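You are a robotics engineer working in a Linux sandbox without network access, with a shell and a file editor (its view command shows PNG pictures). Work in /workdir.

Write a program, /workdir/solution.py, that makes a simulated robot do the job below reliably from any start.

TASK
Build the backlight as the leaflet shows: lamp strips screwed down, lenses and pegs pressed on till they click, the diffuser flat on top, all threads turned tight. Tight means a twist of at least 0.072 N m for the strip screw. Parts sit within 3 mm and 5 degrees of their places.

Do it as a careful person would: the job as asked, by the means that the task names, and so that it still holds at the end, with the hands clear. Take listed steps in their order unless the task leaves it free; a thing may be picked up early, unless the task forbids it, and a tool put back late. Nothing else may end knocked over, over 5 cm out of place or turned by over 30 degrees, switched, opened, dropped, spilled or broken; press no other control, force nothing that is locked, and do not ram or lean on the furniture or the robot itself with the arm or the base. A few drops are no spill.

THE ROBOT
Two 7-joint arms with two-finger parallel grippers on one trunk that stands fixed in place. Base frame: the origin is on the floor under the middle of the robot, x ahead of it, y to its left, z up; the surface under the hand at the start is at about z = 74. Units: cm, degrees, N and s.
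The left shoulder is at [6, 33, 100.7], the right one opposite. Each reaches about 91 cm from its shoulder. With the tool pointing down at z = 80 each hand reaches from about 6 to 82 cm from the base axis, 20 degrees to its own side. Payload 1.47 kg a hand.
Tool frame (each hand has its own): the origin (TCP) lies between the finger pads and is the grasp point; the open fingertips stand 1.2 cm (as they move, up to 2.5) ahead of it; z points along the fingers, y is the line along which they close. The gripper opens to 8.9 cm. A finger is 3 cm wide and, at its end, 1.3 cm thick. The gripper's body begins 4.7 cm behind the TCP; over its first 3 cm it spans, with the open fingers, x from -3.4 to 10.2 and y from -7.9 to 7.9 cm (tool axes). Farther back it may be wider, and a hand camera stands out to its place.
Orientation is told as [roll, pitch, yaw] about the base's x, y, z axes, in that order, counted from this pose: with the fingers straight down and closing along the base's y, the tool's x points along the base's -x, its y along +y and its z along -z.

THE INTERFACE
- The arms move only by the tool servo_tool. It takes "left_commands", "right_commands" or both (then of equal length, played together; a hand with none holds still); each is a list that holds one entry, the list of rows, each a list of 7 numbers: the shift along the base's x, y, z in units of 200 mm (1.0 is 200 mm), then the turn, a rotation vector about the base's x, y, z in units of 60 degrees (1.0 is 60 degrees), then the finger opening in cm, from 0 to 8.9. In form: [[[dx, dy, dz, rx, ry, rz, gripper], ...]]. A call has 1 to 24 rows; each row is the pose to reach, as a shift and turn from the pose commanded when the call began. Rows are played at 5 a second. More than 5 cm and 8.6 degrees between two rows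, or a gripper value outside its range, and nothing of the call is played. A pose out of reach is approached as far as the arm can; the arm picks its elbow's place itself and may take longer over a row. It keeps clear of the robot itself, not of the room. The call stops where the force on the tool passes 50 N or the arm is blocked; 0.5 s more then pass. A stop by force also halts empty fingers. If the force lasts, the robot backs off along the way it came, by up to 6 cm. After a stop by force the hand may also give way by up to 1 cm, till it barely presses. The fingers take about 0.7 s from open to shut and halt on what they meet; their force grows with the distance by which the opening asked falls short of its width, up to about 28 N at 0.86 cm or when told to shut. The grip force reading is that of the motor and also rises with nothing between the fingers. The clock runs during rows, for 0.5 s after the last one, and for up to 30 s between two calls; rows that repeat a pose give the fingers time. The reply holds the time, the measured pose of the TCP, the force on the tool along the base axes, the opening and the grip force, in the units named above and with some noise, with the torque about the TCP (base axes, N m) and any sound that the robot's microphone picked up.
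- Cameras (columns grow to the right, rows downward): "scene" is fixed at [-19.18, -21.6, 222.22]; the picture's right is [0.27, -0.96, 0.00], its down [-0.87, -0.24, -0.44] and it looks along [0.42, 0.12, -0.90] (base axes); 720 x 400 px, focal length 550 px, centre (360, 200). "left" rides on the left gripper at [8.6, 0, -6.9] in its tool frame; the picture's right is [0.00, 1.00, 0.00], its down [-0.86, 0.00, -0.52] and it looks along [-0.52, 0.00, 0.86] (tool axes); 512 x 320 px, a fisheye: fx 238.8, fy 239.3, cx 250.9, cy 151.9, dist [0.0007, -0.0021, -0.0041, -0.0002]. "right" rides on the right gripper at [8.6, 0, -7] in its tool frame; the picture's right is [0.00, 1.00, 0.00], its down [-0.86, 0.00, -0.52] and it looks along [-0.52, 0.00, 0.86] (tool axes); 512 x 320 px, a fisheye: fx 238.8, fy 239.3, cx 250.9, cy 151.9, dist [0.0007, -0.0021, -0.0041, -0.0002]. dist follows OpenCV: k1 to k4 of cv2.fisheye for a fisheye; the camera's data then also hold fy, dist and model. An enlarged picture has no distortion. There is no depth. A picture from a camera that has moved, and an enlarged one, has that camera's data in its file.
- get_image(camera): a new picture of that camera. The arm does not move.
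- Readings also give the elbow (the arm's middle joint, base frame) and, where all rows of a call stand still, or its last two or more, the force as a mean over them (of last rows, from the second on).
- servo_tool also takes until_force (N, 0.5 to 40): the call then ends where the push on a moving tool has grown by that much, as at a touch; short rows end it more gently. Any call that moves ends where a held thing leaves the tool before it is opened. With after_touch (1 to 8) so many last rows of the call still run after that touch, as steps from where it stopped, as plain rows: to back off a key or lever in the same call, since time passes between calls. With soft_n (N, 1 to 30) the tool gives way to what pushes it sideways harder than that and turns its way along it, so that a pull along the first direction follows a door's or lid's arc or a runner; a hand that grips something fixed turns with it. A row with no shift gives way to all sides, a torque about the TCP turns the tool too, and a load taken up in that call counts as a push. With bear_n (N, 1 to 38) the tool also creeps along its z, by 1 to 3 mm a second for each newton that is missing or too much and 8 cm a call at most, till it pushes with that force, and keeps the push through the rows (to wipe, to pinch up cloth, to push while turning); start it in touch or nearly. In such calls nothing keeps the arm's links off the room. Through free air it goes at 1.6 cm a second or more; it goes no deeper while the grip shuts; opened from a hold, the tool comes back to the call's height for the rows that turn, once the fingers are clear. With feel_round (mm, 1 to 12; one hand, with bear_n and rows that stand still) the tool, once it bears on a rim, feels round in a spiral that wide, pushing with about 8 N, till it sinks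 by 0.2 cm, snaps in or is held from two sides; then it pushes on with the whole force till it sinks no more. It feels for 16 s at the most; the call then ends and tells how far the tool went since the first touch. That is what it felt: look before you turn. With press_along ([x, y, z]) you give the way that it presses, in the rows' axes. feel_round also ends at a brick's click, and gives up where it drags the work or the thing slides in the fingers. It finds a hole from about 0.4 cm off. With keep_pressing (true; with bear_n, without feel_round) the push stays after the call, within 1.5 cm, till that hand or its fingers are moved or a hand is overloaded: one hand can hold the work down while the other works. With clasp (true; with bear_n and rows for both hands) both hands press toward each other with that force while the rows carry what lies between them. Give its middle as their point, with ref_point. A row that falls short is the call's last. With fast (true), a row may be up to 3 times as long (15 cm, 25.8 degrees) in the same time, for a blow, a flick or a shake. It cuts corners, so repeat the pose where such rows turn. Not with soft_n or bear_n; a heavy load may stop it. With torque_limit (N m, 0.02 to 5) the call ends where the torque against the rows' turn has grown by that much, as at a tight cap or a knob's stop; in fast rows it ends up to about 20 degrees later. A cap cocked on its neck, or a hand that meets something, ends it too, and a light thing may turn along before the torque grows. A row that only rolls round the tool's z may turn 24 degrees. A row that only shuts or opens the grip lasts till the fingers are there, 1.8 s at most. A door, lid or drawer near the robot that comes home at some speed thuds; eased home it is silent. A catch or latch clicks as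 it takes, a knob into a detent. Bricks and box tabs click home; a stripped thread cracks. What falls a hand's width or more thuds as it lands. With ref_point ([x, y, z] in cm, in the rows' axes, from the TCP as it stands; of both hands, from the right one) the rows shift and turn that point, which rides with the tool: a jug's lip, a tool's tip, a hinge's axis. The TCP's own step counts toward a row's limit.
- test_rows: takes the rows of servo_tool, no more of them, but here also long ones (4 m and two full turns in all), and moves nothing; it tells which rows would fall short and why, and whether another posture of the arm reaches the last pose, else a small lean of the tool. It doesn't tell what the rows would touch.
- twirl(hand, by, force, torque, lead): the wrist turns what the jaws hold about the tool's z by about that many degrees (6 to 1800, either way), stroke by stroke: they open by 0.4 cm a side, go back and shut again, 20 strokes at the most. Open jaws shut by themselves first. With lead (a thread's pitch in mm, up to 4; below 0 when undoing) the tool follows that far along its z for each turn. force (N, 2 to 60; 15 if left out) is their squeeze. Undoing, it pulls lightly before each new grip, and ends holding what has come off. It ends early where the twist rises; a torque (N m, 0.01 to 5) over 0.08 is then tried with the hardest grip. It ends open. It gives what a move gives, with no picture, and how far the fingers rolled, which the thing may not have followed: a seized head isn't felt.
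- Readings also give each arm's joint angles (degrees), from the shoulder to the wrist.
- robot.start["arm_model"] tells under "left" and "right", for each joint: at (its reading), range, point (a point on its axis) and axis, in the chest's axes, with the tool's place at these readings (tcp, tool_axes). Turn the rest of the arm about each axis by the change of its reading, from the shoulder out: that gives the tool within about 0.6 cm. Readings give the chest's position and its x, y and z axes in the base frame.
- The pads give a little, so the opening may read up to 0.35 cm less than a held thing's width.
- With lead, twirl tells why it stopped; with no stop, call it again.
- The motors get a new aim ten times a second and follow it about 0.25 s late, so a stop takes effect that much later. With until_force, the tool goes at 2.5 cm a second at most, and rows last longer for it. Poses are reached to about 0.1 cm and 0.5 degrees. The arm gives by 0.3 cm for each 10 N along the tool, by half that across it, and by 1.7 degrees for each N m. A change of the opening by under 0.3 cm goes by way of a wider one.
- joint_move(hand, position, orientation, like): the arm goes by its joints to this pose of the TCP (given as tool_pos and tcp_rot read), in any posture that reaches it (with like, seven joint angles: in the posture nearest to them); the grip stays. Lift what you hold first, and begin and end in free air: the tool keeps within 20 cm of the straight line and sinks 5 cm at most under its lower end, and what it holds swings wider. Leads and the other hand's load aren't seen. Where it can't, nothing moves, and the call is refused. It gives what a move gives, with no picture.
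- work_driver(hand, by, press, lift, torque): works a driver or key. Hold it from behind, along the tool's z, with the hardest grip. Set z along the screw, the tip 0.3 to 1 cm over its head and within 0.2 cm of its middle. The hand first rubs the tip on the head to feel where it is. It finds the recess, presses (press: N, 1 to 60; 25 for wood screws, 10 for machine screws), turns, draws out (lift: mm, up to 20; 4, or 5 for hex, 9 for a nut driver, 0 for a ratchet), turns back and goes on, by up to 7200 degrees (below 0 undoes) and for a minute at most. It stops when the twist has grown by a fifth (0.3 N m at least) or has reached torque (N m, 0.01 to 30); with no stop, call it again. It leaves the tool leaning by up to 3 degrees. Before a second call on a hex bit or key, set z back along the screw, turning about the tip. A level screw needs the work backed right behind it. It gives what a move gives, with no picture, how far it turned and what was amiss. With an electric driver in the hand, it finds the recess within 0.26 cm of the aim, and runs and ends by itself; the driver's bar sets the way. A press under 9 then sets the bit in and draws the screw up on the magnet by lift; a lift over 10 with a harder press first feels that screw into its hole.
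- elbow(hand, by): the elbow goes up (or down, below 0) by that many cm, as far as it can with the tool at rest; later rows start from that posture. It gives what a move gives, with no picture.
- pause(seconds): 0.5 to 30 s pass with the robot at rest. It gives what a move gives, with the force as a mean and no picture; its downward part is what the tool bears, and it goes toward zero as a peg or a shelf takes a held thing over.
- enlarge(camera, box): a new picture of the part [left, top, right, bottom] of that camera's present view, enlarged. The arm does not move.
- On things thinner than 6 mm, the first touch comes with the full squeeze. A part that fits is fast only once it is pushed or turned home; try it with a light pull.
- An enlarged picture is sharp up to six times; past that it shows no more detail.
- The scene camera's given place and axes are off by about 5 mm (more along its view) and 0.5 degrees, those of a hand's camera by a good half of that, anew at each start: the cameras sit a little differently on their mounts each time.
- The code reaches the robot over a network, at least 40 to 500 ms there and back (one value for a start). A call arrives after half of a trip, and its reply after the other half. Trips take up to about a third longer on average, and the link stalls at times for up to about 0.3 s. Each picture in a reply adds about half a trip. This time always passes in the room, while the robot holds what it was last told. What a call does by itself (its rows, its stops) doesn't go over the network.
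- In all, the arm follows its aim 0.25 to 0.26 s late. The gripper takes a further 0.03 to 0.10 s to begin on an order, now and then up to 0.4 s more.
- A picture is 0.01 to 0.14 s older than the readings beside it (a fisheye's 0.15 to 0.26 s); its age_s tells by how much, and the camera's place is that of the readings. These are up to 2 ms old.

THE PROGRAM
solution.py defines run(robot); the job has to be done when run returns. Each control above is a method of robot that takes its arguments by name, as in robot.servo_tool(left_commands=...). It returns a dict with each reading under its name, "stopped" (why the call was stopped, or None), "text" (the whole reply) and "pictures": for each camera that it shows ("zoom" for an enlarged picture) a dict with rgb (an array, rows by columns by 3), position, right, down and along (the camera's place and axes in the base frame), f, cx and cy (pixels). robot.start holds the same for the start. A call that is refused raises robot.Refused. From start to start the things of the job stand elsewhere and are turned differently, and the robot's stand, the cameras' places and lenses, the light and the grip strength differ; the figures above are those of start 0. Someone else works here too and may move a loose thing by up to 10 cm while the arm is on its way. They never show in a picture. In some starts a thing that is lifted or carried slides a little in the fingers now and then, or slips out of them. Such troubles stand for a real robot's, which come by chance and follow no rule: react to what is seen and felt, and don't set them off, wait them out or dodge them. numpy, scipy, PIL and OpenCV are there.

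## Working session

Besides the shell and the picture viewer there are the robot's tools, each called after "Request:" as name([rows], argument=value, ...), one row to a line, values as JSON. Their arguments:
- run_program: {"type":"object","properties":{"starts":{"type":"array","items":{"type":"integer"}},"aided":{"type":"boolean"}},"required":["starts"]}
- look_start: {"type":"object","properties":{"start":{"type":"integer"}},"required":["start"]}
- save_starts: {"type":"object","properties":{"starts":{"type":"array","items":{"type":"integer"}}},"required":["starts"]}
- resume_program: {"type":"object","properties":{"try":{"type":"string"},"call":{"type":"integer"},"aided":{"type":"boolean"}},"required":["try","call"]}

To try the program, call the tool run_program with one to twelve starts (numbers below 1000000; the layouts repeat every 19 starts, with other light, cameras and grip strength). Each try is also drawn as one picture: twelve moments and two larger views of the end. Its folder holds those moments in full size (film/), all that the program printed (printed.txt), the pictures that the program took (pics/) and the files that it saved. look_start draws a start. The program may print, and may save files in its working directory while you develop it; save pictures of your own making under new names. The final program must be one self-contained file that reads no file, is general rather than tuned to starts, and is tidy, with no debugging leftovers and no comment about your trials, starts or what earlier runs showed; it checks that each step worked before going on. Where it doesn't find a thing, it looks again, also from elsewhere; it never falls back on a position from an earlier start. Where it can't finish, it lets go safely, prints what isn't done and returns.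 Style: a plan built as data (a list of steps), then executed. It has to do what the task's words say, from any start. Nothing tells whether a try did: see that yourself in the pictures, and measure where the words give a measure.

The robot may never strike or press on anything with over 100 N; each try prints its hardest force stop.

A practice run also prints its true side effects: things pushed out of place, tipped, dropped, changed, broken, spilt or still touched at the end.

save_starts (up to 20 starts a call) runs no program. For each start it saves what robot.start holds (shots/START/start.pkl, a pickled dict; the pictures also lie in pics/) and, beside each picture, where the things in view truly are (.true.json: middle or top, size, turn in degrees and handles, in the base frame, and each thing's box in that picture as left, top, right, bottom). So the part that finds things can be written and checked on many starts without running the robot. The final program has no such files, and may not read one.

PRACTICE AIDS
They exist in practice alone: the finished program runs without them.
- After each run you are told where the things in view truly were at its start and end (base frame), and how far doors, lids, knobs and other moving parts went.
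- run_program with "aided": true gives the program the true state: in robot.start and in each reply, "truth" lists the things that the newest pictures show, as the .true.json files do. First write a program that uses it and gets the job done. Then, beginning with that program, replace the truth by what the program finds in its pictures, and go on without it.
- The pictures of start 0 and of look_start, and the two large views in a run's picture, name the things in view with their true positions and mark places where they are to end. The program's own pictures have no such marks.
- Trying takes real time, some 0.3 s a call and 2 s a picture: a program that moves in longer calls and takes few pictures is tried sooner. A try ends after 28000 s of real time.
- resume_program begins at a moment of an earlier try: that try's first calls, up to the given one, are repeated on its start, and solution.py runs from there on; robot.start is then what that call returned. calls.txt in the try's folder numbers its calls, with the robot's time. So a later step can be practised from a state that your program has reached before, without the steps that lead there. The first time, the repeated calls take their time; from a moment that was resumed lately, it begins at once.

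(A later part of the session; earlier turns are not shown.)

```bash
cd /workdir; wc -l src/final/*.py; cat src/final/c_arm.py src/final/d_job.py
```

```text
   336 src/final/a_vision.py
   199 src/final/b_things.py
   296 src/final/c_arm.py
   337 src/final/d_job.py
   297 src/final/e_take.py
   665 src/final/f_steps.py
    50 src/final/g_run.py
    71 src/final/z_dev.py
  2251 total
# ---------------------------------------------------------------- an arm

OPEN = 8.9
FINGER_HALF_WIDTH = 1.6
FLIP = np.diag([1.0, -1.0, -1.0])
LEVEL_TOOL = np.diag([-1.0, 1.0, -1.0])  # the tool's axes when its roll, pitch and yaw read zero


def tip_length(opening):
    """How far the fingertips stand ahead of the TCP."""
    return 5.5 * np.sqrt(1 - ((opening - 1.8) / 11) ** 2) - 3.0


@cache
def hand_points(width, play):
    """Points on the hand, in the tool's frame, as its fingers shut on a thing of this width."""
    across = np.linspace(*span(FINGER_HALF_WIDTH), 22)
    outline = [(x, up) for x in across for up in (0, 1)]
    outline += [(x, up) for x in span(FINGER_HALF_WIDTH) for up in np.r_[0.15:1.8:0.15, 2:7:0.5]]
    fingers = [(x, side * y / 2, tip_length(2) - up) for x, up in outline for side in (-1, 1)
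               for y in np.linspace(width, width + play + (1.5 if up < 1 else 2.6), 4)]
    body = [(x, y, -4.3) for x in (-3.6, 0, 3.6) for y in np.linspace(-8.8, 8.8, 13)]
    camera = [(11.2, y, z) for y in (-3, 0, 3) for z in (-4.5, -9)]
    wrist = [5 * heading(angle) - Z * z for angle in range(0, 360, 30) for z in (10, 15, 20)]
    return np.array(fingers + body + camera + wrist)


def downward(at, yaw):
    """The tool pointing down, with its camera on the side toward `yaw`."""
    return Frame(at, turn(Z * yaw) @ FLIP)


def lies_flat(pose):
    return abs(pose[3]) > 30


class Arm:
    """Moves one arm. A pose is x, y, z, roll, pitch and a yaw that counts the wrist's windings."""

    WRIST_RANGE = 155  # either way, with the tool pointing down

    def __init__(self, robot, side):
        self.robot, self.side, self.sign = robot, side, 1 if side == "left" else -1
        self.shoulder = np.array([6.0, 33.0 * self.sign, 100.7])
        self.fix = np.zeros(6)  # the correction of its camera's mounting
        self.grip = OPEN
        self.load = self.held = None  # the shape in the fingers, and its frame in the tool's
        self.lean = 0  # the tool's lean at which that thing can be set down
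        self.clicked = False
        self.read(robot.start)
        self.eye = View(robot.get_image(camera=side)["pictures"][side])
        self.eye.camera = self.tool.inverse() @ self.eye.camera

    def read(self, reply):
        self.reply = reply  #D
        at, angles, self.joints, self.opening, self.force = (
            reply[f"{self.side}_{name}"]
            for name in ("tool_pos", "tcp_rot", "joint angles", "opening", "contact_force"))
        turned = Rotation.from_euler("xyz", angles, degrees=True).as_matrix()
        self.tool = Frame(at, turned @ LEVEL_TOOL)
        self.pose = self.pose_of(self.tool, self.sign * self.joints[6])
        self.clicked |= "heard: snap" in reply["text"]

    def outward(self, point):
        return bearing(point - self.shoulder)

    def pose_of(self, tool, winding=None):
        """The wrist is wound least with the tool down, but far round with the hand lying flat."""
        pose = np.r_[tool.at, Rotation.from_matrix(tool.axes @ FLIP).as_euler("xyz", degrees=True)]
        if winding is None:
            winding = 170 * self.sign * lies_flat(pose)
        return np.r_[pose[:5], wrap(pose[5], self.outward(tool.at) + winding)]

    def margin(self, *points):
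        """By how much the worst of these points lies within the reach of the upright tool."""
        distance = apart(points, self.shoulder)
        return min(distance.min() - 23, 71 - distance.max())

    def slack(self, tool):
        """How much farther out the wrist could go."""
        return 71 - apart(tool(Z * -20), self.shoulder)

    def within(self, point, nearest, farthest):
        """The point, moved into this range of distances from the shoulder."""
        distance = apart(point, self.shoulder)
        return point + heading(self.outward(point)) * (np.clip(distance, nearest, farthest) - distance)

    def can_face(self, tool):
        winding = wrap(tool.yaw - self.outward(tool.at))
        return abs(winding) < self.WRIST_RANGE and not lies_flat(self.pose_of(tool))

    def rows(self, poses, grips=None):
        turns = Rotation.from_euler("xyz", np.array(poses)[:, 3:], degrees=True)
        turns = turns * Rotation.from_euler("xyz", self.pose[3:], degrees=True).inv()
        shifts = np.array(poses)[:, :3] - self.pose[:3]
        grips = grips or [self.grip] * len(poses)
        rows = np.c_[shifts / 20, turns.as_rotvec(degrees=True) / 60, grips]
        return {f"{self.side}_commands": [rows.tolist()]}

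    def servo(self, poses, grips=None, **options):
        """Plays one call; tells whether it ended at the force or the torque that was asked."""
        try:
            reply = self.robot.servo_tool(**self.rows(poses, grips), **options)
        except self.robot.Refused as refusal:
            raise Mishap(f"the {self.side} arm's move was refused: {refusal}")
        self.read(reply)
        self.say(options) if options or reply["stopped"] or "heard" in reply["text"] else None  #D
        dropped = "left the tool" in reply["text"]
        self.check_load(dropped)
        if dropped:  # the robot tells late of a loss that is known already
            return self.servo(poses, grips, **options)
        expected = "feel_round" in options and "it sank" in reply["text"]
        check(not reply["stopped"] or "asked" in reply["stopped"] or expected, reply["stopped"])
        return bool(reply["stopped"])

    def pace(self, stops, step, swing):
        """The way from here through these poses, in steps and swings of this size at most."""
        poses = [self.pose]
        for stop in stops:
            change = stop - poses[-1]
            count = max(0.5, np.linalg.norm(change[:3]) / step, abs(change[3:]).sum() / swing)
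            poses += list(np.linspace(poses[-1], stop, int(np.ceil(count)) + 1)[1:])
        return poses[1:]

    def follow(self, stops, step=4.5, swing=8.0, rest=1, **options):
        """Goes through these poses; tells whether it ended early, as `options` ask."""
        while stops:
            start, poses = self.pose, self.pace(stops, step, swing)
            batch, stops = poses + poses[-1:] * rest, []
            if len(batch) > 24:
                batch, stops = poses[:20], poses[20:]
            if self.servo(batch, **options):
                return True
            miss = batch[-1] - self.pose
            if np.linalg.norm(miss[:3]) > 2 or abs(wrap(miss[3:])).max() > 20:
                log("   SHORT", self.pose, batch[-1], np.array(self.joints), [l for l in self.reply["text"].split("\n") if "hand" in l])  #D
                self.back_out([start, *batch])
                raise Mishap(f"the {self.side} arm fell short")
        return False

    def back_out(self, way):
        """Goes back along the part of the way that was made, so as not to stay in a dead end."""
        reached = np.linalg.norm(np.array(way) - self.pose, axis=1).argmin()
        self.servo(self.pace(way[:max(1, reached)][::-1], 4.5, 8.0)[:24])
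        log("   backed out", self.pose, way[0])  #D

    def move(self, *tools, **options):
        return self.follow([self.pose_of(tool) for tool in tools], **options)

    def shift(self, vector, **options):
        return self.follow([self.pose + np.r_[vector, 0, 0, 0]], **options)

    @property
    def overhang(self):
        """How far a held screwdriver stands out beyond the fingertips."""
        return max(0, (self.held @ DRIVER_TIP).at[2] - tip_length(2)) if self.load is DRIVER else 0

    def route(self, tool, height):
        """Up to `height` at least, across with little lean and wide of the shoulder, and down."""
        height += self.overhang
        end = self.pose_of(tool)
        start, over = self.pose.copy(), end.copy()
        top = max(start[2], end[2], height)
        start[2], over[2] = np.clip([start[2] + 6, end[2] + 6], height, top)
        start[:3] -= heading(self.outward(start[:3])) * max(0, 3 - self.slack(self.tool))
        first, last = (np.r_[self.within(p[:3], 25, 70), p[3], np.clip(p[4], -20, 1), p[5]]
                       for p in (start, over))
        nearest = min(32, apart([first, last], self.shoulder).mean())
        middle = (first + last) / 2
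        middle[:3] = self.within(np.r_[middle[:2], top], nearest, 70)
        stops = [start, first, middle, last, over, end]
        return [a for a, b in zip(stops, stops[1:]) if (a != b).any()] + [end]

    def raise_elbow(self):
        """The elbow drifts down as the hand goes to and fro, and the wrist loses range by that."""
        if abs(self.joints[4]) > 35 and self.tool.tilt > 155:
            was = self.joints  #D
            with suppress(self.robot.Refused):
                self.read(self.robot.elbow(hand=self.side, by=30))
            log("   elbow", self.side, np.array(was), np.array(self.joints))  #D

    def unwind(self):
        """In free air, untwists the upper arm: twisted, it runs into the shoulder's limit."""
        if abs(self.joints[2]) > 70 and not self.load:
            angles = Rotation.from_matrix(self.tool.axes @ LEVEL_TOOL).as_euler("xyz", degrees=True)
            like = [-self.sign * self.outward(self.tool.at), 0, 0, 110, 0, 70, self.joints[6]]
            was = self.joints, self.pose  #D
            with suppress(self.robot.Refused):
                self.read(self.robot.joint_move(hand=self.side, position=self.tool.at.tolist(),
                                                orientation=angles.tolist(), like=like))
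            log("   unwind", self.side, np.array(was[0]), np.array(self.joints), was[1], self.pose - was[1], self.reply["stopped"])  #D

    def travel(self, tool, height, grip=None):
        self.grip = self.grip if grip is None else grip
        self.raise_elbow()
        self.follow(self.route(tool, height), step=3 if self.load else 4.5, rest=2)
        self.raise_elbow()

    def reaches(self, *tools):
        """Asks the robot whether the arm can go to the first pose and on through the others."""
        stops = [self.pose, *self.route(tools[0], 0), *map(self.pose_of, tools[1:])]
        poses = [pose for a, b in zip(stops, stops[1:]) for pose in np.linspace(a, b, 4)[1:]]
        reply = self.robot.test_rows(**self.rows(poses))
        log("   REFUSED", self.side, self.pose, self.reply[self.side + "_joint angles"], stops[-1], reply["text"][:400].replace("\n", "|")) if "would fall short" in reply["text"] else None  #D
        return "would fall short" not in reply["text"]

    def settle(self, tool, within=0.05):
        """Creeps onto the pose, since the joints stick a little."""
        for _ in range(6):
            miss = self.pose_of(tool) - self.pose
            if np.linalg.norm(miss * [1, 1, 1, 0.05, 0.05, 0.1]) < within:
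                break
            self.follow([self.pose + 0.6 * miss], rest=0)
        log("   settled", _, self.pose_of(tool) - self.pose)  #D
        check(np.linalg.norm(tool.at - self.tool.at) < 0.25, f"the {self.side} arm is held up")

    def point(self, tip, target):
        """Creeps till `tip`, which is given in the tool's frame, is at the target."""
        for _ in range(10):
            miss = target - self.tool(tip)
            if np.linalg.norm(miss) < 0.07:
                break
            self.shift(0.6 * miss, rest=0)
        log("   pointed", _, target - self.tool(tip))  #D

    def set_grip(self, opening):
        self.grip = opening
        self.servo([self.pose] * 3)

    def grasp(self, shape, frame, *widths):
        """Shuts on the thing at `frame`; opens again unless it has one of these widths."""
        self.held = self.tool.inverse() @ frame
        self.held.at[1] *= abs(self.held.at[1]) > 0.3  # the fingers centre it
        self.set_grip(max(0, min(widths) - 1.2))
        log("   grasp", self.opening, np.array(widths), self.held.at)  #D
        slack = 0.4 if shape in (STRIP, DRIVER) else min(0.2, min(widths) / 2)
        if min(widths) - slack < self.opening < max(widths) + slack:
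            self.load = shape
        else:
            self.release(max(widths) + 1.0)
        return self.load is shape

    def lift(self):
        """Lifts what was just gripped; lets go if it holds fast, or is too heavy for a small part."""
        start = self.pose
        held_back = self.shift(Z * 3, step=1.0, rest=3, until_force=4.5)
        if held_back or (isinstance(self.load, Part) and self.force[2] < -1.5):
            self.follow([start], step=1.0, until_force=4.5)
            self.release(self.opening + 1.0)
            self.shift(Z * 4)
            raise Stuck("it does not come loose")

    def revolve(self, point, angle, step, **options):
        """Turns the tool about the plumb line through the point; tells whether it ended early."""
        pivot, angles = Frame(point), np.linspace(0, angle, int(np.ceil(abs(angle) / step)) + 1)
        return self.move(*[pivot.moved(rotation=Z * angle) @ pivot.inverse() @ self.tool
                           for angle in angles[1:]], **options)

    def check_load(self, dropped=False):
        if self.load and (dropped or self.opening < self.grip + 0.1):
            self.load = None
            raise Mishap(f"the {self.side} hand lost what it held")

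    def release(self, opening):
        self.load = None
        self.set_grip(opening)

    def zoom(self, point, size):
        """An enlarged picture of about `size` cm round the point."""
        point = self.tool.local(point)
        middle, half = self.eye.project(point), max(16, size * self.eye.scale(point) / 2)
        limits = np.tile(self.eye.rgb.shape[1::-1], 2)
        box = np.rint(np.r_[middle - half, middle + half].clip(0, limits)).astype(int)
        check((box[2:] - box[:2]).min() > 10, "the place to look at is out of sight")
        reply = self.robot.enlarge(camera=self.side, box=box.tolist())
        return View(reply["pictures"]["zoom"], self.fix)

    def peer(self, point, distance):
        """Brings the camera straight over the point, with the wrist at a comfortable place."""
        def effort(yaw):
            wrist = point - 11 * heading(yaw)
            return (max(0, abs(apart(wrist, self.shoulder) - 47) - 9) + max(0, 30 - wrist[0])
                    + abs(yaw - self.pose[5]) / 60)

        yaw = min(self.outward(point) + np.arange(-120, 121, 15), key=effort)
        axes = turn(Z * yaw) @ turn(Y * -19) @ FLIP
        tool = Frame(point + Z * distance - axes @ self.eye.camera.at, axes)
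        self.travel(tool, 0, None if self.load else OPEN)
        self.unwind()

    def park(self):
        spot = self.shoulder + [24, 22 * self.sign, 0]
        self.travel(downward(spot, self.outward(spot)), 0)
        self.unwind()


# ---------------------------------------------------------------- the workplace
< truncated lines 308-347 >
... fits.append(refine(views, part, plumb, shifts))
        if is_upright(guess):
            fits.append(refine(views, part, guess, shifts, (X, Y), (6.0, 3.0, 1.5)))
        if not is_standing(guess):
            turns = [Z, unit(np.cross(Z, guess.axes[:, 2]))]
            fits += [refine(views, part, guess, shifts, turns[:n + 1]) for n in range(len(views))]
    log("      fits", [(round(fit.tilt), round(np.mean([view.match(part, fit) for view in views]), 2).item()) for fit in fits]) if len(views) > 1 else None  #D

    def merit(fit):
        plain = len(views) > 1 and fit.tilt > 170 and part is not PEG  # this shows from the side
        return np.mean([view.match(part, fit) for view in views]) - doubt(part, fit) * (not plain)

    return max(fits, key=merit)


def doubt(part, frame):
    """By how much a part must fit better in this posture than upright."""
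    propped = not is_standing(frame) and abs(frame.tilt - part.rest) > 12
    return np.interp(frame.tilt, [0, 1, 7, 40, 140, 180], [0, 1, 0.08, 0.05, 0.05, 0.11]) + 0.04 * propped


def identify(view, part, ground, least):
    """The frame of such a part near this point of the ground, however it lies, or None."""
    fits = []
    for postures in UPRIGHT, LEANING, part.lying, part.propped:
        middle = ground + Z * part.depth(Frame(axes=postures[0]))
        fits += [fit_part([view], part, guess)
                 for _, guess in search(view, part, postures, middle, 3, 0.035, 0.3)[:1]]
    best = max(fits, key=lambda fit: part.likeness(view, fit) - doubt(part, fit), default=None)
    note("identify", [view], part, best)  #D
    if best and part.likeness(view, best) > least:
        return at_height(view, best, ground[2] + part.depth(best))
    return None


def at_height(view, frame, height):
    """The frame, moved along the line of sight."""
    return Frame(view.cast(view.project(frame.at), height), frame.axes)


def crossing(views, points):
    """Where the lines of sight through these points meet; if nearly parallel, at the first point."""
    across = [np.eye(3) - np.outer(ray, ray)
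              for ray in (unit(point - view.camera.at) for view, point in zip(views, points))]
    across[0] += 0.015 * np.eye(3)
    return np.linalg.solve(sum(across), sum(a @ point for a, point in zip(across, points)))


class Bench:
    """Knows where things are, and finds them."""

    def __init__(self, robot):
        self.robot = robot
        self.left, self.right = self.arms = Arm(robot, "left"), Arm(robot, "right")
        self.active = None
        self.table = 74.0
        self.pan = self.mat = self.cradle = None
        self.driver_out = False
        self.fumbles = []  # where the fingers failed to grip a long thing
        self.troubles = []  # where the mishaps of the present step happened
        self.wanted = {STRIP: len(LANES), SCREW: len(LANES), LENS: len(LANES) * len(LEDS),
                       PEG: len(PEG_HOLES)}
        self.fitted = []  # shapes, with their places in the pan
        self.sightings, self.mistaken, self.surveys = [], [], 0

    @property
    def clear_height(self):
        """The height of the TCP at which the fingers and their load pass over everything."""
        return self.table + 8.0

    @property
    def leniency(self):
        """The longer a step fails, the poorer a likeness is worth a try."""
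        return np.interp(len(self.troubles), [1, 4], [0, 0.15])

    def use(self, arm):
        """Sends the other arm aside, if that one was at work; with a load it stays over the table."""
        other = self.other(arm)
        if self.active is not arm and other.load:
            aside = np.r_[self.pan(X * -31 * other.sign)[:2], self.clear_height + other.overhang]
            other.travel(Frame(aside, other.tool.axes), self.clear_height)
        elif self.active is not arm:
            other.park()
        self.active = arm
        return arm

    def arm_for(self, *points):
        """The arm that reaches these points best; the one at work, if it does so easily."""
        return max(self.arms, key=lambda arm: min(arm.margin(*points), 5) + (arm is self.active))

    def look_down(self, point, distance):
        """Brings the camera of an empty hand straight over the point; gives that arm."""
        arm = self.arm_for(point)
        arm = self.use(self.other(arm) if arm.load else arm)
        arm.peer(point, distance)
        return arm

    def other(self, arm):
        return self.left if arm is self.right else self.right

    def find_large(self, view, shape, postures, middle):
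        """The best fit of a large thing within 15 cm of `middle`, but for the fitted strips."""
        def loose(frames):
            return [frame for frame in frames if not (shape is STRIP and self.is_laid(frame))]

        hits = loose(frame for _, frame in search(view, shape, postures, middle, 30, 0.2, 0.25))
        hits = [hit @ face for hit in hits[:120] for face in shape.faces]
        hits = sorted(hits, key=lambda hit: -shape.likeness(view, hit))[:6]
        fits = [refine([view], shape, hit, turns=[Z], blurs=(2.0, 1.2)) for hit in hits]
        fits = sorted(fits, key=lambda fit: -shape.likeness(view, fit))[:1]
        return loose(fit if shape in (PAN, MAT) else with_slope([view], shape, fit) for fit in fits)

    def locate(self, shape, postures, first, height):
        """The frame of a large thing that lies at about this height over the table.

        After a mishap it is looked for in the pan and where that was; then from over `first`, and
        then all over the table.
        """
        lookouts = sorted(([x, y] for x in (36, 52) for y in range(-60, 61, 20)),
                          key=lambda spot: apart(spot, first))
        loose = shape not in (PAN, MAT)
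        fallen = [self.pan.at, self.troubles[-1]] if loose and self.troubles else []
        for spot in [*fallen, first, *lookouts]:
            spot = np.r_[spot[:2], self.table]
            view = self.look_down(spot, 37).zoom(spot, 48)
            best, merit = None, 0.52
            for level in (height, height + 1.3, height - 1.3)[:3 if loose else 1]:
                for fit in self.find_large(view, shape, postures, spot + Z * level):
                    if shape.likeness(view, fit) > merit:
                        best, merit = fit, shape.likeness(view, fit)
                if merit > SURE:
                    break
            note("locate", [view], shape, best)  #D
            if best:
                return best
        raise Mishap("it was not found")

    def marks(self):
        """The round things that show in the pan: fitted parts, and the holes that are still open."""
        parts = [(*(place + Z * shape.half_body), shape.radius)
                 for shape, place in self.fitted if shape is not STRIP]
        holes = [(*hole, 0.25) for hole in PAN_HOLES if all(apart(hole, part) > 1 for part in parts)]
        marks = Drawing(circles=parts + holes)
        marks.name = "PAN_MARKS"  #D
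        return marks

    def find_pan(self):
        """Finds the pan's rim in a wide view, then the marks on its floor in a close one."""
        pan = self.locate(PAN, spun(-135, -44, 2), self.pan.at if self.pan else (42, -14), PAN_FLOOR)
        view = self.active.zoom(pan.at, 28)
        self.pan = sight(view, self.marks(), pan, 4, 0.4, spun(-1, 1.1, 0.5)) or pan
        return view

    def find_mat(self):
        """Without it, what is in the fingers' way there has to be found by touch."""
        with suppress(Mishap):
            self.mat = self.locate(MAT, spun(-20, 21, 2), self.pan([-32, 2, 0]), 0)

    def feel_floor(self):
        """Takes the heights from a touch on the pan's floor."""
        arm = self.use(self.arm_for(self.pan.at))
        arm.travel(downward(self.pan.at + Z * 4.5, arm.outward(self.pan.at)), self.clear_height, 0)
        check(arm.shift(Z * -4, step=0.2, until_force=3), "the pan's floor was not felt")
        floor = arm.tool.at[2] - tip_length(arm.opening)
        log("floor", floor)  #D
        arm.shift(Z * 5)
        self.table, self.pan.at[2] = floor - PAN_FLOOR, floor

    def calibrate(self, arm):
        """Corrects the mounting of the arm's camera by the pan's holes, seen from several sides."""
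        self.use(arm)
        seen = []
        for along, height, side in (-4, 18, 0), (-1, 9, 0), (-6, 9, 100), (-11, 9, 0), (-6, 9, -100):
            middle = self.pan([along, 0, 0])
            arm.travel(downward(middle + Z * height, arm.outward(middle) + side), 0, OPEN)
            view = arm.zoom(middle, 17)
            for hole in PAN_HOLES:
                if view.shows(self.pan(hole), margin=30):
                    found = sight(view, HOLE, Frame(self.pan(hole)), 2.4, 0.6)
                    seen += [(view, hole, view.project(found.at))] if found else []
        check(len(seen) >= 12, f"the {arm.side} camera saw too few of the pan's holes")

        def pan_of(x):
            return self.pan.moved([x[6], x[7], 0], Z * x[8])

        def misfits(x):
            errors = [(View(view.picture, x[:6]).project(pan_of(x)(hole)) - pixel)
                      / view.scale(self.pan(hole)) / 0.02 for view, hole, pixel in seen]
            return np.r_[np.ravel(errors), x[:6] / 0.4]

        fit = least_squares(misfits, least_squares(misfits, np.zeros(9)).x, loss="cauchy")
        log("calibrated", arm.side, len(seen), fit.x, np.sort(abs(fit.fun))[[len(fit.fun) // 2, -5, -1]] * 0.02)  #D
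        check(np.median(abs(fit.fun)) < 2, f"the {arm.side} camera's pictures disagree")
        arm.fix, self.pan = fit.x[:6], pan_of(fit.x)

    def surfaces(self):
        spans = [span(half) for half in PAN_HALF]
        pan = [Block(self.pan, *spans, 0), *walls(self.pan, *spans, PAN_WALL, PAN_RIM)]
        return pan + (mat_surfaces(self.mat) if self.mat else [])

    def ground(self, point):
        """How high a thing stands there."""
        tops = [block.top.at[2] for block in self.surfaces() if block.is_under(point)]
        return max(tops, default=self.table)

    def obstacles(self, point, foot):
        """What stands round the thing at this point and rises above its foot."""
        blocks = self.surfaces() + walls(self.pan, *map(span, PAN_HALF), 0.5, PAN_GUIDES)
        blocks += [Block(self.pan @ Frame([x, y, 0]), span(0.2), span(0.2), PIN_TOP)
                   for x in PINS for y in LANES]
        blocks += [s.shape.block(s.frame) for s in self.sightings
                   if s.likeness > SURE and apart(s.frame.at, point) > 0.8]
        for shape, place in self.fitted:
            frame = self.pan @ Frame(place)
            blocks.append(Block(frame, *STRIP_SPANS, 0) if shape is STRIP else shape.block(frame))
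        blocks += mat_clutter(self.mat, point) if self.mat else []
        return [block for block in blocks if block.top.at[2] > foot + 0.15
                and block.gap(point) < 4 + 6 * (block.top.at[2] - foot)]

    def is_laid(self, strip):
        """Whether it runs along a strip that is fitted."""
        across = self.pan.local(strip([X * 5, X * -5]))[:, 1]
        return self.in_pan(strip.at) and any(
            shape is STRIP and abs(across - place[1]).max() < 1.2 for shape, place in self.fitted)

    def is_fitted(self, part, point):
        return any(shape is part and apart(point, self.pan(place)) < 0.8
                   for shape, place in self.fitted)

    def is_known(self, shape, point):
        return self.is_fitted(shape, point) or any(
            s.shape is shape and apart(s.frame.at, point) < 1.3 for s in self.sightings + self.mistaken)

    def distrust(self, point):
        """Bolts beside the table and the holder's holes look like screws."""
        if not self.mat:
            return 0
        on_table = Block(self.mat, *TABLE_SPANS, 0).is_under(point)
        return 0.2 * (apart(self.mat(HOLDER_HOLES), point).min() < 0.6) if on_table else 1

    def scan(self, spot, any_posture=True):
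        """Looks for loose parts round a spot of the table, in four enlarged pictures."""
        spot = np.r_[spot[:2], self.table]
        arm = self.look_down(spot, 32)
        for tile in [spot + [x, y, 0] for x in (-6.7, 6.7) for y in (-6.7, 6.7)]:
            view = arm.zoom(tile, 18)
            for part in filter(self.wanted.get, (SCREW, LENS, PEG)):
                middle = tile + Z * (0.3 + part.foot)
                postures = UPRIGHT + (INVERTED + part.lying + part.propped) * any_posture
                hits = search(view, part, postures, middle, 15, part.radius / 11, 0.45 - self.leniency)
                for _, frame in sorted(hits, key=lambda hit: -part.likeness(view, hit[1]))[:8]:
                    if not self.is_known(part, frame.at) and part.likeness(view, frame) > 0.3:
                        self.note_sighting(view, part, frame)

    def note_sighting(self, view, part, frame):
        frame = at_height(view, frame, self.ground(frame.at) + part.depth(frame))
        frame = refine([view], part, frame, turns=[] if is_standing(frame) else [Z], blurs=[1.5])
        likeness = part.likeness(view, frame) - doubt(part, frame) - self.distrust(frame.at)
        note("scan", [view], part, frame) if likeness > 0.5 - self.leniency else None  #D
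        if likeness > 0.5 - self.leniency:
            self.sightings.append(Sighting(part, frame, likeness))

    def survey(self):
        """Scans the table till all parts are seen; the next time from other places, and harder."""
        shift = [(0, 0), (-4, 8), (3, -8)][self.surveys % 3]
        self.surveys += 1
        self.sightings, self.mistaken = [], []
        for x, beside in (33, 16), (33, 40), (59, 40), (59, 16), (59, -8), (33, -8), (33, -32), (59, -32):
            self.scan(np.add([x, self.pan.at[1] + beside], shift), self.surveys > 1)
            sure = [s.shape for s in self.sightings if s.likeness > SURE]
            if all(sure.count(part) >= self.wanted[part] for part in (SCREW, LENS, PEG)):
                break
        report(self)  #D

    def next_sighting(self, shape):
        """Of the likeliest sightings: one in the pan, where it is in the way, or the leftmost."""
        def likeliest():
            ranked = sorted((s for s in self.sightings if s.shape is shape), key=lambda s: -s.likeness)
            return [s for s in ranked[:self.wanted[shape]] if s.likeness > ranked[0].likeness - 0.3]

        if not likeliest():
            self.survey()
        check(likeliest(), "no loose one was found")
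        return max(likeliest(), key=lambda s: (self.in_pan(s.frame.at), s.frame.at[1]))

    def in_pan(self, point):
        return bool((abs(self.pan.local(point)[:2]) < PAN_HALF).all())

    def forget(self, sighting):
        self.sightings = [s for s in self.sightings if s.shape is not sighting.shape
                          or apart(s.frame.at, sighting.frame.at) > 1.3]

    def give_up(self, sighting):
        """It is not looked for there again, till the next survey."""
        self.forget(sighting)
        self.mistaken.append(sighting)
```

```bash
cd /workdir; cat src/final/e_take.py src/final/g_run.py
```

```text
# ---------------------------------------------------------------- taking a small part

HOVER = 3.5  # how far the hand stands back to look at what it will take or where that goes
PLAY = 0.8  # by how much the fingers open wider than the thing between them
BAYS = [(x, 0, 0) for x in (-8.5, 0, 8.5)]  # pieces of the pan's floor that stay free
OVERLAP = 0.27  # how much a hand takes of a lens on its rim, to leave the rest for the other hand
STEM_GAP = 0.53  # fingers come down round a stem this far from the body, then slide up to it


@dataclass
class Grasp:
    purpose: str  # "fit", "move" or "hand over"
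    tool: Frame
    width: float
    play: float
    lean: float
    cost: float

    def resemblance(self, blocked):
        """Grows with how near the fingertips come to where they were blocked."""
        tips = fingertips(self.tool, self.width)[:, None]
        misses = np.array([apart(tips, other).min(axis=1).mean() for other in blocked])
        return np.sum(0.5 * (self.lean == 0) + 3 * np.exp(-3 * misses))


def leaning(yaw, lean):
    """The axes of a tool whose back leans toward its camera, which is on the side toward `yaw`."""
    return turn(Z * yaw) @ turn(Y * lean) @ FLIP


def pinching(frame, yaw, lean, offset, bite):
    """The tool with the frame's origin `offset` from the pads' middle and `bite` behind their ends."""
    up = frame.axes[:, 2]
    side = unit(np.cross(up, heading(yaw)))
    axes = np.c_[np.cross(side, up), side, up] @ leaning(0, lean)
    return Frame(frame.at, axes) @ Frame([-offset, 0, bite - tip_length(2)])


def back(tool, distance):
    return tool @ Frame(Z * -distance)


def fingertips(tool, width):
    """The four corners of the pads' ends, round a thing of this width."""
    return tool([[x, y, tip_length(2)] for x in span(FINGER_HALF_WIDTH) for y in span(width / 2)])


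def crowding(tool, width, play, obstacles):
    """Grows as the hand comes near the obstacles, or into them."""
    points = tool(hand_points(width, play))
    gap = min((block.gap(points).min() for block in obstacles), default=1)
    return np.interp(gap, [-3, -0.3, 0, 0.1, 0.25, 0.6], [30, 10, 3.5, 1.4, 0.3, 0])


def grasps_of(part, frame):
    """The ways to take the part as it lies.

    Upright, it can be fitted at once unless the hand has to lean to get at it. Otherwise it is
    taken by its foot and handed over. Any part may also just be moved to a bay.
    """
    top, level, width = bearing(frame.axes[:, 2]), Frame(frame.at), 2 * part.radius
    floor, grasps = frame.at[2] - part.depth(frame), []

    def add(purpose, cost, frame, yaws, holds, width, room=0):
        for yaw, (lean, offset, bite, drawback) in product(yaws, holds):
            tool = pinching(frame, yaw, lean, offset, bite)
            scrape = max(0, floor + 0.05 - fingertips(tool, width)[:, 2].min())
            tool = tool.moved(Z * scrape)
            total = cost + drawback + 0.3 * abs(offset) - lean / 100 + 3 * scrape
            grasps.extend(Grasp(purpose, tool, width, room + play, lean, total + narrow)
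                          for play, narrow in ((PLAY, 0), (PLAY / 2, 0.4)))

    bite = part.bite if is_standing(frame) else 0.32
    straight = [(0, offset, bite, 0) for offset in np.linspace(-1.2, 1.2, 9)]
    by_corner = [(lean, bite + inset - FINGER_HALF_WIDTH, bite + deeper, 0.6 - 3 * min(inset, deeper))
                 for lean in (-30, -38, -46) for inset, deeper in product((0, 0.1, 0.2), repeat=2)]
    yaws = range(0, 360, 10)
    if is_upright(frame):
        add("fit", 0, frame, yaws, straight, width)
        add("move", 0.4, frame, yaws, by_corner, width)
        return grasps
    if is_standing(frame):  # the pads' corners hold it, and leave room for the other hand's pads
        inset = 0.27 if part is LENS else -0.18
        by_foot = [(-45, inset - FINGER_HALF_WIDTH, inset, 0)]
        add("hand over", -1.0, level, yaws, by_foot, part.foot_width)
        add("move", 1.5, level, yaws, straight + by_corner, width)
        return grasps
    for side, skew in product((0, 90, 180, 270), range(-45, 46, 15)):  # it turns square to the pads
        yaw, lengthwise = top + side + skew, side % 180 > 0
        along = heading(yaw + 90) @ frame.axes[:, 2]
        ends = along * part.h + np.outer([-1, 1], part.r) * np.sqrt(abs(1 - along ** 2))
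        middle = level.moved(heading(yaw + 90) * (ends.min() + ends.max()) / 2)
        squared = np.ptp(part.h) if lengthwise else width
        add("move", 1.5 + lengthwise + abs(skew) / 30, middle, [yaw], straight + by_corner,
            squared, room=max(0, round(np.ptp(ends) - squared, 1)))
    if abs(frame.tilt - part.rest) < 15:
        body = part.half_body + 0.7 * part.radius * abs(frame.axes[2, 2])
        offset = -FINGER_HALF_WIDTH - body + (OVERLAP if part is LENS else 0.08 - STEM_GAP)
        add("hand over", -0.8, level, [top + 180], [(0, offset, 0.42, 0)], part.foot_width)
    return grasps


class Picker(Bench):
    """Gets small parts into a hand, upright, wherever and however they lie."""

    def examine(self, arm, sighting):
        """Looks at the part from straight above and notes how it lies; no view if it is gone."""
        part, at = sighting.shape, sighting.frame.at
        self.use(arm).peer(at, 24)
        view = arm.zoom(at, 9)
        found = identify(view, part, np.r_[at[:2], self.ground(at)], 0.55 - self.leniency)
        if found and not self.is_fitted(part, found.at):
            sighting.frame = found
            return view
        self.give_up(sighting)
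        if sighting.likeness > SURE:
            self.scan(at)
        return None

    def on_ground(self, view, part, frame):
        """A part that seems to rest on a known surface is as high as that says."""
        height = self.ground(frame.at) + part.depth(frame)
        return frame if abs(height - frame.at[2]) > 0.3 else at_height(view, frame, height)

    def effort(self, arm, grasp, goal):
        """What speaks against this arm for the grasp."""
        stretch = max(0, -arm.margin(back(grasp.tool, 20).at)) / 2
        swing = abs(wrap(grasp.tool.yaw, arm.outward(grasp.tool.at)) - arm.pose[5]) / 900
        fitter = self.other(arm) if grasp.purpose == "hand over" else arm
        detour = grasp.purpose != "move" and not self.serves(fitter, goal)
        return stretch + swing + 0.9 * detour + 0.5 * (arm is not self.active)

    def serves(self, arm, goal):
        return arm.margin(goal) > 0 or arm.margin(goal) > self.other(arm).margin(goal)

    def choose_grasp(self, sighting, goal):
        """The cheapest arm and grasp within reach; crowding is reckoned only as far as needed."""
        part, frame = sighting.shape, sighting.frame
        obstacles = self.obstacles(frame.at, frame.at[2] - part.depth(frame))
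        ways = [(arm, grasp) for arm, grasp in product(self.arms, grasps_of(part, frame))
                if arm.can_face(grasp.tool) and arm.margin(frame.at) > -12]
        queue = [(way[1].cost + self.effort(*way, goal), False, i) for i, way in enumerate(ways)]
        heapify(queue)
        while queue:
            cost, complete, i = heappop(queue)
            arm, grasp = ways[i]
            posture = arm, grasp.lean, round(grasp.tool.yaw / 10)
            if not complete:
                cost += crowding(grasp.tool, grasp.width, grasp.play, obstacles)
                heappush(queue, (cost + grasp.resemblance(sighting.blocked), True, i))
            elif posture not in sighting.refused:
                if arm is not self.active or arm.reaches(back(grasp.tool, HOVER), grasp.tool):
                    grasp.crowd = crowding(grasp.tool, grasp.width, grasp.play, obstacles)  #D
                    log("   grasp", arm.side, grasp.purpose, "yaw", grasp.tool.yaw, "lean", grasp.lean, "at", grasp.tool.local(frame.at), "play", grasp.play, "cost", cost, "crowd", grasp.crowd, "refused", len(sighting.refused))  #D
                    return arm, grasp
                sighting.refused.add(posture)
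        self.give_up(sighting)
        raise Mishap("the hand cannot get at it")

    def reach_in(self, arm, tool, relief=0.08):
        """From hovering to the grasp; tells by how much something kept the fingers from it.

        After a touch they draw back by `relief`, so that they do not jam as they shut.
        """
        for stop, step, force in (back(tool, 1.5), 1.0, 4), (tool, 0.3, 3):
            if arm.move(stop, step=step, until_force=force):
                short = arm.tool.local(tool.at)[2]
                arm.move(back(arm.tool, relief))
                return short
            arm.settle(stop, within=0.07)
        return 0.0

    def shut_on(self, sighting, grasp, tool):
        """Tells whether the fingers, which are round the part at `tool`, have got hold of it."""
        arm, part, lying = self.active, sighting.shape, not is_standing(sighting.frame)
        if grasp.purpose == "hand over" and lying and part is not LENS:
            arm.set_grip(grasp.width + 0.4)
            arm.settle(tool @ Frame(X * -STEM_GAP))
        widths = [grasp.width]
        if grasp.purpose == "move" and lying:  # it may stay askew
            widths += [2 * part.radius, grasp.width + grasp.play - PLAY / 2]
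        arm.lean = grasp.lean
        return arm.grasp(part, sighting.frame, *widths)

    def pick(self, sighting, goal):
        """Takes the part up, by another grasp if the fingers meet something; gives that grasp."""
        part, at = sighting.shape, sighting.frame.at
        arm, view = self.arm_for(at, goal), None
        arm = arm if arm.margin(at) > 0 else self.arm_for(at)
        for _ in range(8):
            if view is None or arm is not self.active:
                view = self.examine(arm, sighting)
            if view is None:
                return None
            seen, (arm, grasp) = sighting.frame, self.choose_grasp(sighting, goal)
            if arm is not self.active:
                continue
            arm.travel(back(grasp.tool, HOVER), self.clear_height, grasp.width + grasp.play)
            views = [view, arm.zoom(seen.at, 6.5)]
            near = sight(views[1], part, seen, 3, 0.25)
            middle = crossing(views, [seen.at, near.at]) if near else None
            if near is None or apart(middle, seen.at) > 0.35:
                view = None
                continue
            frame = fit_part(views, part, Frame(middle, seen.axes))
            frame = sighting.frame = self.on_ground(views[1], part, frame)
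            note("hover", views, part, frame, seen)  #D
            if frame.axes[:, 2] @ seen.axes[:, 2] < np.cos(np.radians(7)):
                continue
            tool = grasp.tool.moved(frame.at - seen.at)
            if self.reach_in(arm, tool) < 0.13 and self.shut_on(sighting, grasp, tool):
                self.forget(sighting)
                arm.lift()
                return grasp
            log("   blocked", arm.tool.local(tool.at), fingertips(arm.tool, grasp.width)[:, 2].min())  #D
            sighting.blocked.append(fingertips(tool, grasp.width))
            arm.move(back(tool, HOVER), step=1.5)
            view = None
        self.give_up(sighting)
        raise Mishap("the fingers could not get round it")

    def set_down(self, arm, taken_at=(0, 0)):
        """Puts the held part down in a free bay; a lying one so that either hand can take its foot."""
        part = arm.load

        def drawback(bay):
            others = sum(apart(s.frame.at, bay) < 3.5 for s in self.sightings if s.likeness > SURE)
            stretch = max(0, -min(either.margin(bay) for either in self.arms))
            return 10 * others + stretch + 2 * (apart(taken_at, bay) < 3.5)

        def pointing(yaw):
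            """Level and of length 1 toward the top of a lying part; zero for a standing one."""
            top = leaning(yaw, arm.lean) @ arm.held.axes[:, 2]
            return heading(bearing(top)) * (abs(top[2]) < 0.7)

        bay = min(self.pan(BAYS), key=drawback)
        yaw = min(arm.outward(bay) + np.arange(-145, 146, 5),
                  key=lambda yaw: abs(yaw - arm.outward(bay)) / 1e4 - pointing(yaw) @ Y)
        axes, spot = leaning(yaw, arm.lean), bay + 1.2 * pointing(yaw)
        arm.travel(Frame(spot + Z * 3.5 - axes @ arm.held.at, axes), self.clear_height)
        arm.shift(Z * -1.8, step=1.0, until_force=3) or arm.shift(Z * -2, step=0.12, until_force=2)
        self.sightings.append(Sighting(part, arm.tool @ arm.held, 1.0))
        arm.release(arm.opening + PLAY)
        arm.move(back(arm.tool, 4), step=1.5)

    def take_over(self, taker, tool, frame, width):
        """The taker, which hovers at `tool`, grips what the other hand holds; that one lets go."""
        giver = self.other(taker)
        check(self.reach_in(taker, tool, relief=0.04) < 0.25, "the hands met")
        check(taker.grasp(giver.load, frame, width), "the other hand did not get hold of it")
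        taker.lean = 0
        giver.release(giver.opening + 1.5)
        giver.move(back(giver.tool, 8), step=2)
        self.use(taker)

    def hand_over(self, giver):
        """The giver holds a part by its foot; the other hand takes it by its body, from its top."""
        taker, part, sign = self.other(giver), giver.load, giver.sign
        inverted = giver.held.tilt < 70
        meeting = Frame(self.pan([-9, 0, 17]), leaning(90 * sign, 62 if inverted else 45))
        giver.travel(meeting @ Frame(-giver.held.at), self.clear_height)
        frame = giver.tool @ giver.held
        askew = part is SCREW and not inverted  # the fingers may meet, and must not pass each other
        tool = pinching(frame, 0 if inverted else -90 * sign, 0, -1.2 * askew, part.bite)
        self.active = None
        taker.travel(back(tool, 9), 0, 2 * part.radius + (PLAY / 2 if askew else PLAY))
        taker.move(back(tool, HOVER), step=2)
        view = taker.zoom(frame.at, 6)
        view.camera = frame.inverse() @ view.camera
        near = sight(view, part, Frame(), 1.6, 0.25)
        check(near, "it has slid in the fingers")
        log("   meeting", tool.local(frame(near.at)) - tool.local(frame.at))  #D
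        shift = tool.axes[:, 1] * (frame.axes @ near.at @ tool.axes[:, 1])
        self.take_over(taker, tool.moved(shift), frame.moved(shift), 2 * part.radius)

    def fetch(self, part, goal):
        """Gets one such part, upright, into a hand that reaches the goal; gives that arm.

        Gives None if a part is found to sit fast at the goal already.
        """
        for _ in range(12):
            sighting = self.next_sighting(part)
            try:
                grasp = self.pick(sighting, goal)
            except Stuck:
                if apart(sighting.frame.at, goal) < 0.4:
                    return None
                self.give_up(sighting)
                continue
            if grasp and grasp.purpose == "hand over":
                self.hand_over(self.active)
            if grasp and grasp.purpose != "move" and self.serves(self.active, goal):
                return self.active
            if grasp:
                self.set_down(self.active, sighting.frame.at)
        raise Mishap("none could be taken upright")
# ---------------------------------------------------------------- the plan

ATTEMPTS = 10
TROUBLES = Mishap, ValueError, IndexError, cv2.error  # a misleading picture can upset a fit


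def make_plan():
    """The leaflet's steps in their order: what is to be done, the step, and its arguments."""
    return [
        ("find the pan and set the cameras right", Job.get_ready, ()),
        *[("lay a lamp strip on its pins", Job.lay_strip, (lane,)) for lane in LANES],
        *[("start a screw by hand", Job.start_screw, (lane,)) for lane in LANES],
        *[("spin a screw down", Job.spin_down, (lane,)) for lane in LANES],
        *[("turn a screw tight", Job.tighten, (lane,)) for lane in LANES],
        ("put the screwdriver back", Job.put_driver_back, ()),
        *[("press a lens on", Job.press_on, (LENS, (x, lane))) for x in LEDS for lane in LANES],
        *[("press a peg in", Job.press_on, (PEG, (x, 0))) for x in PEG_HOLES],
        ("lay the diffuser on top", Job.lay_diffuser, ()),
        ("seat the diffuser between the guides", Job.seat_diffuser, ()),
    ]


def carry_out(job, task, step, arguments):
    for _ in range(ATTEMPTS):
        try:
            log("==", task, arguments[-1:])  #D
            step(job, *arguments)
            return True
        except TROUBLES as mishap:
            print(f"{task}: {mishap}")
            log("!! MISHAP", task, mishap, "" if isinstance(mishap, Mishap) else traceback.format_exc())  #D
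        try:
            job.recover()
        except TROUBLES as mishap:
            print(f"while recovering: {mishap}")
            log("!! RECOVER", mishap, "" if isinstance(mishap, Mishap) else traceback.format_exc())  #D
    return False


def run(robot):
    robot = Recorder(robot)  #D
    job, plan = Job(robot), make_plan()
    plan = dev_plan(job, plan)  #D
    while plan and carry_out(job, *plan[0]):
        plan.pop(0)
        job.troubles.clear()
        checkpoint(job, plan)  #D
    job.withdraw()
    for task, _, _ in plan:
        print("Not done:", task)
```

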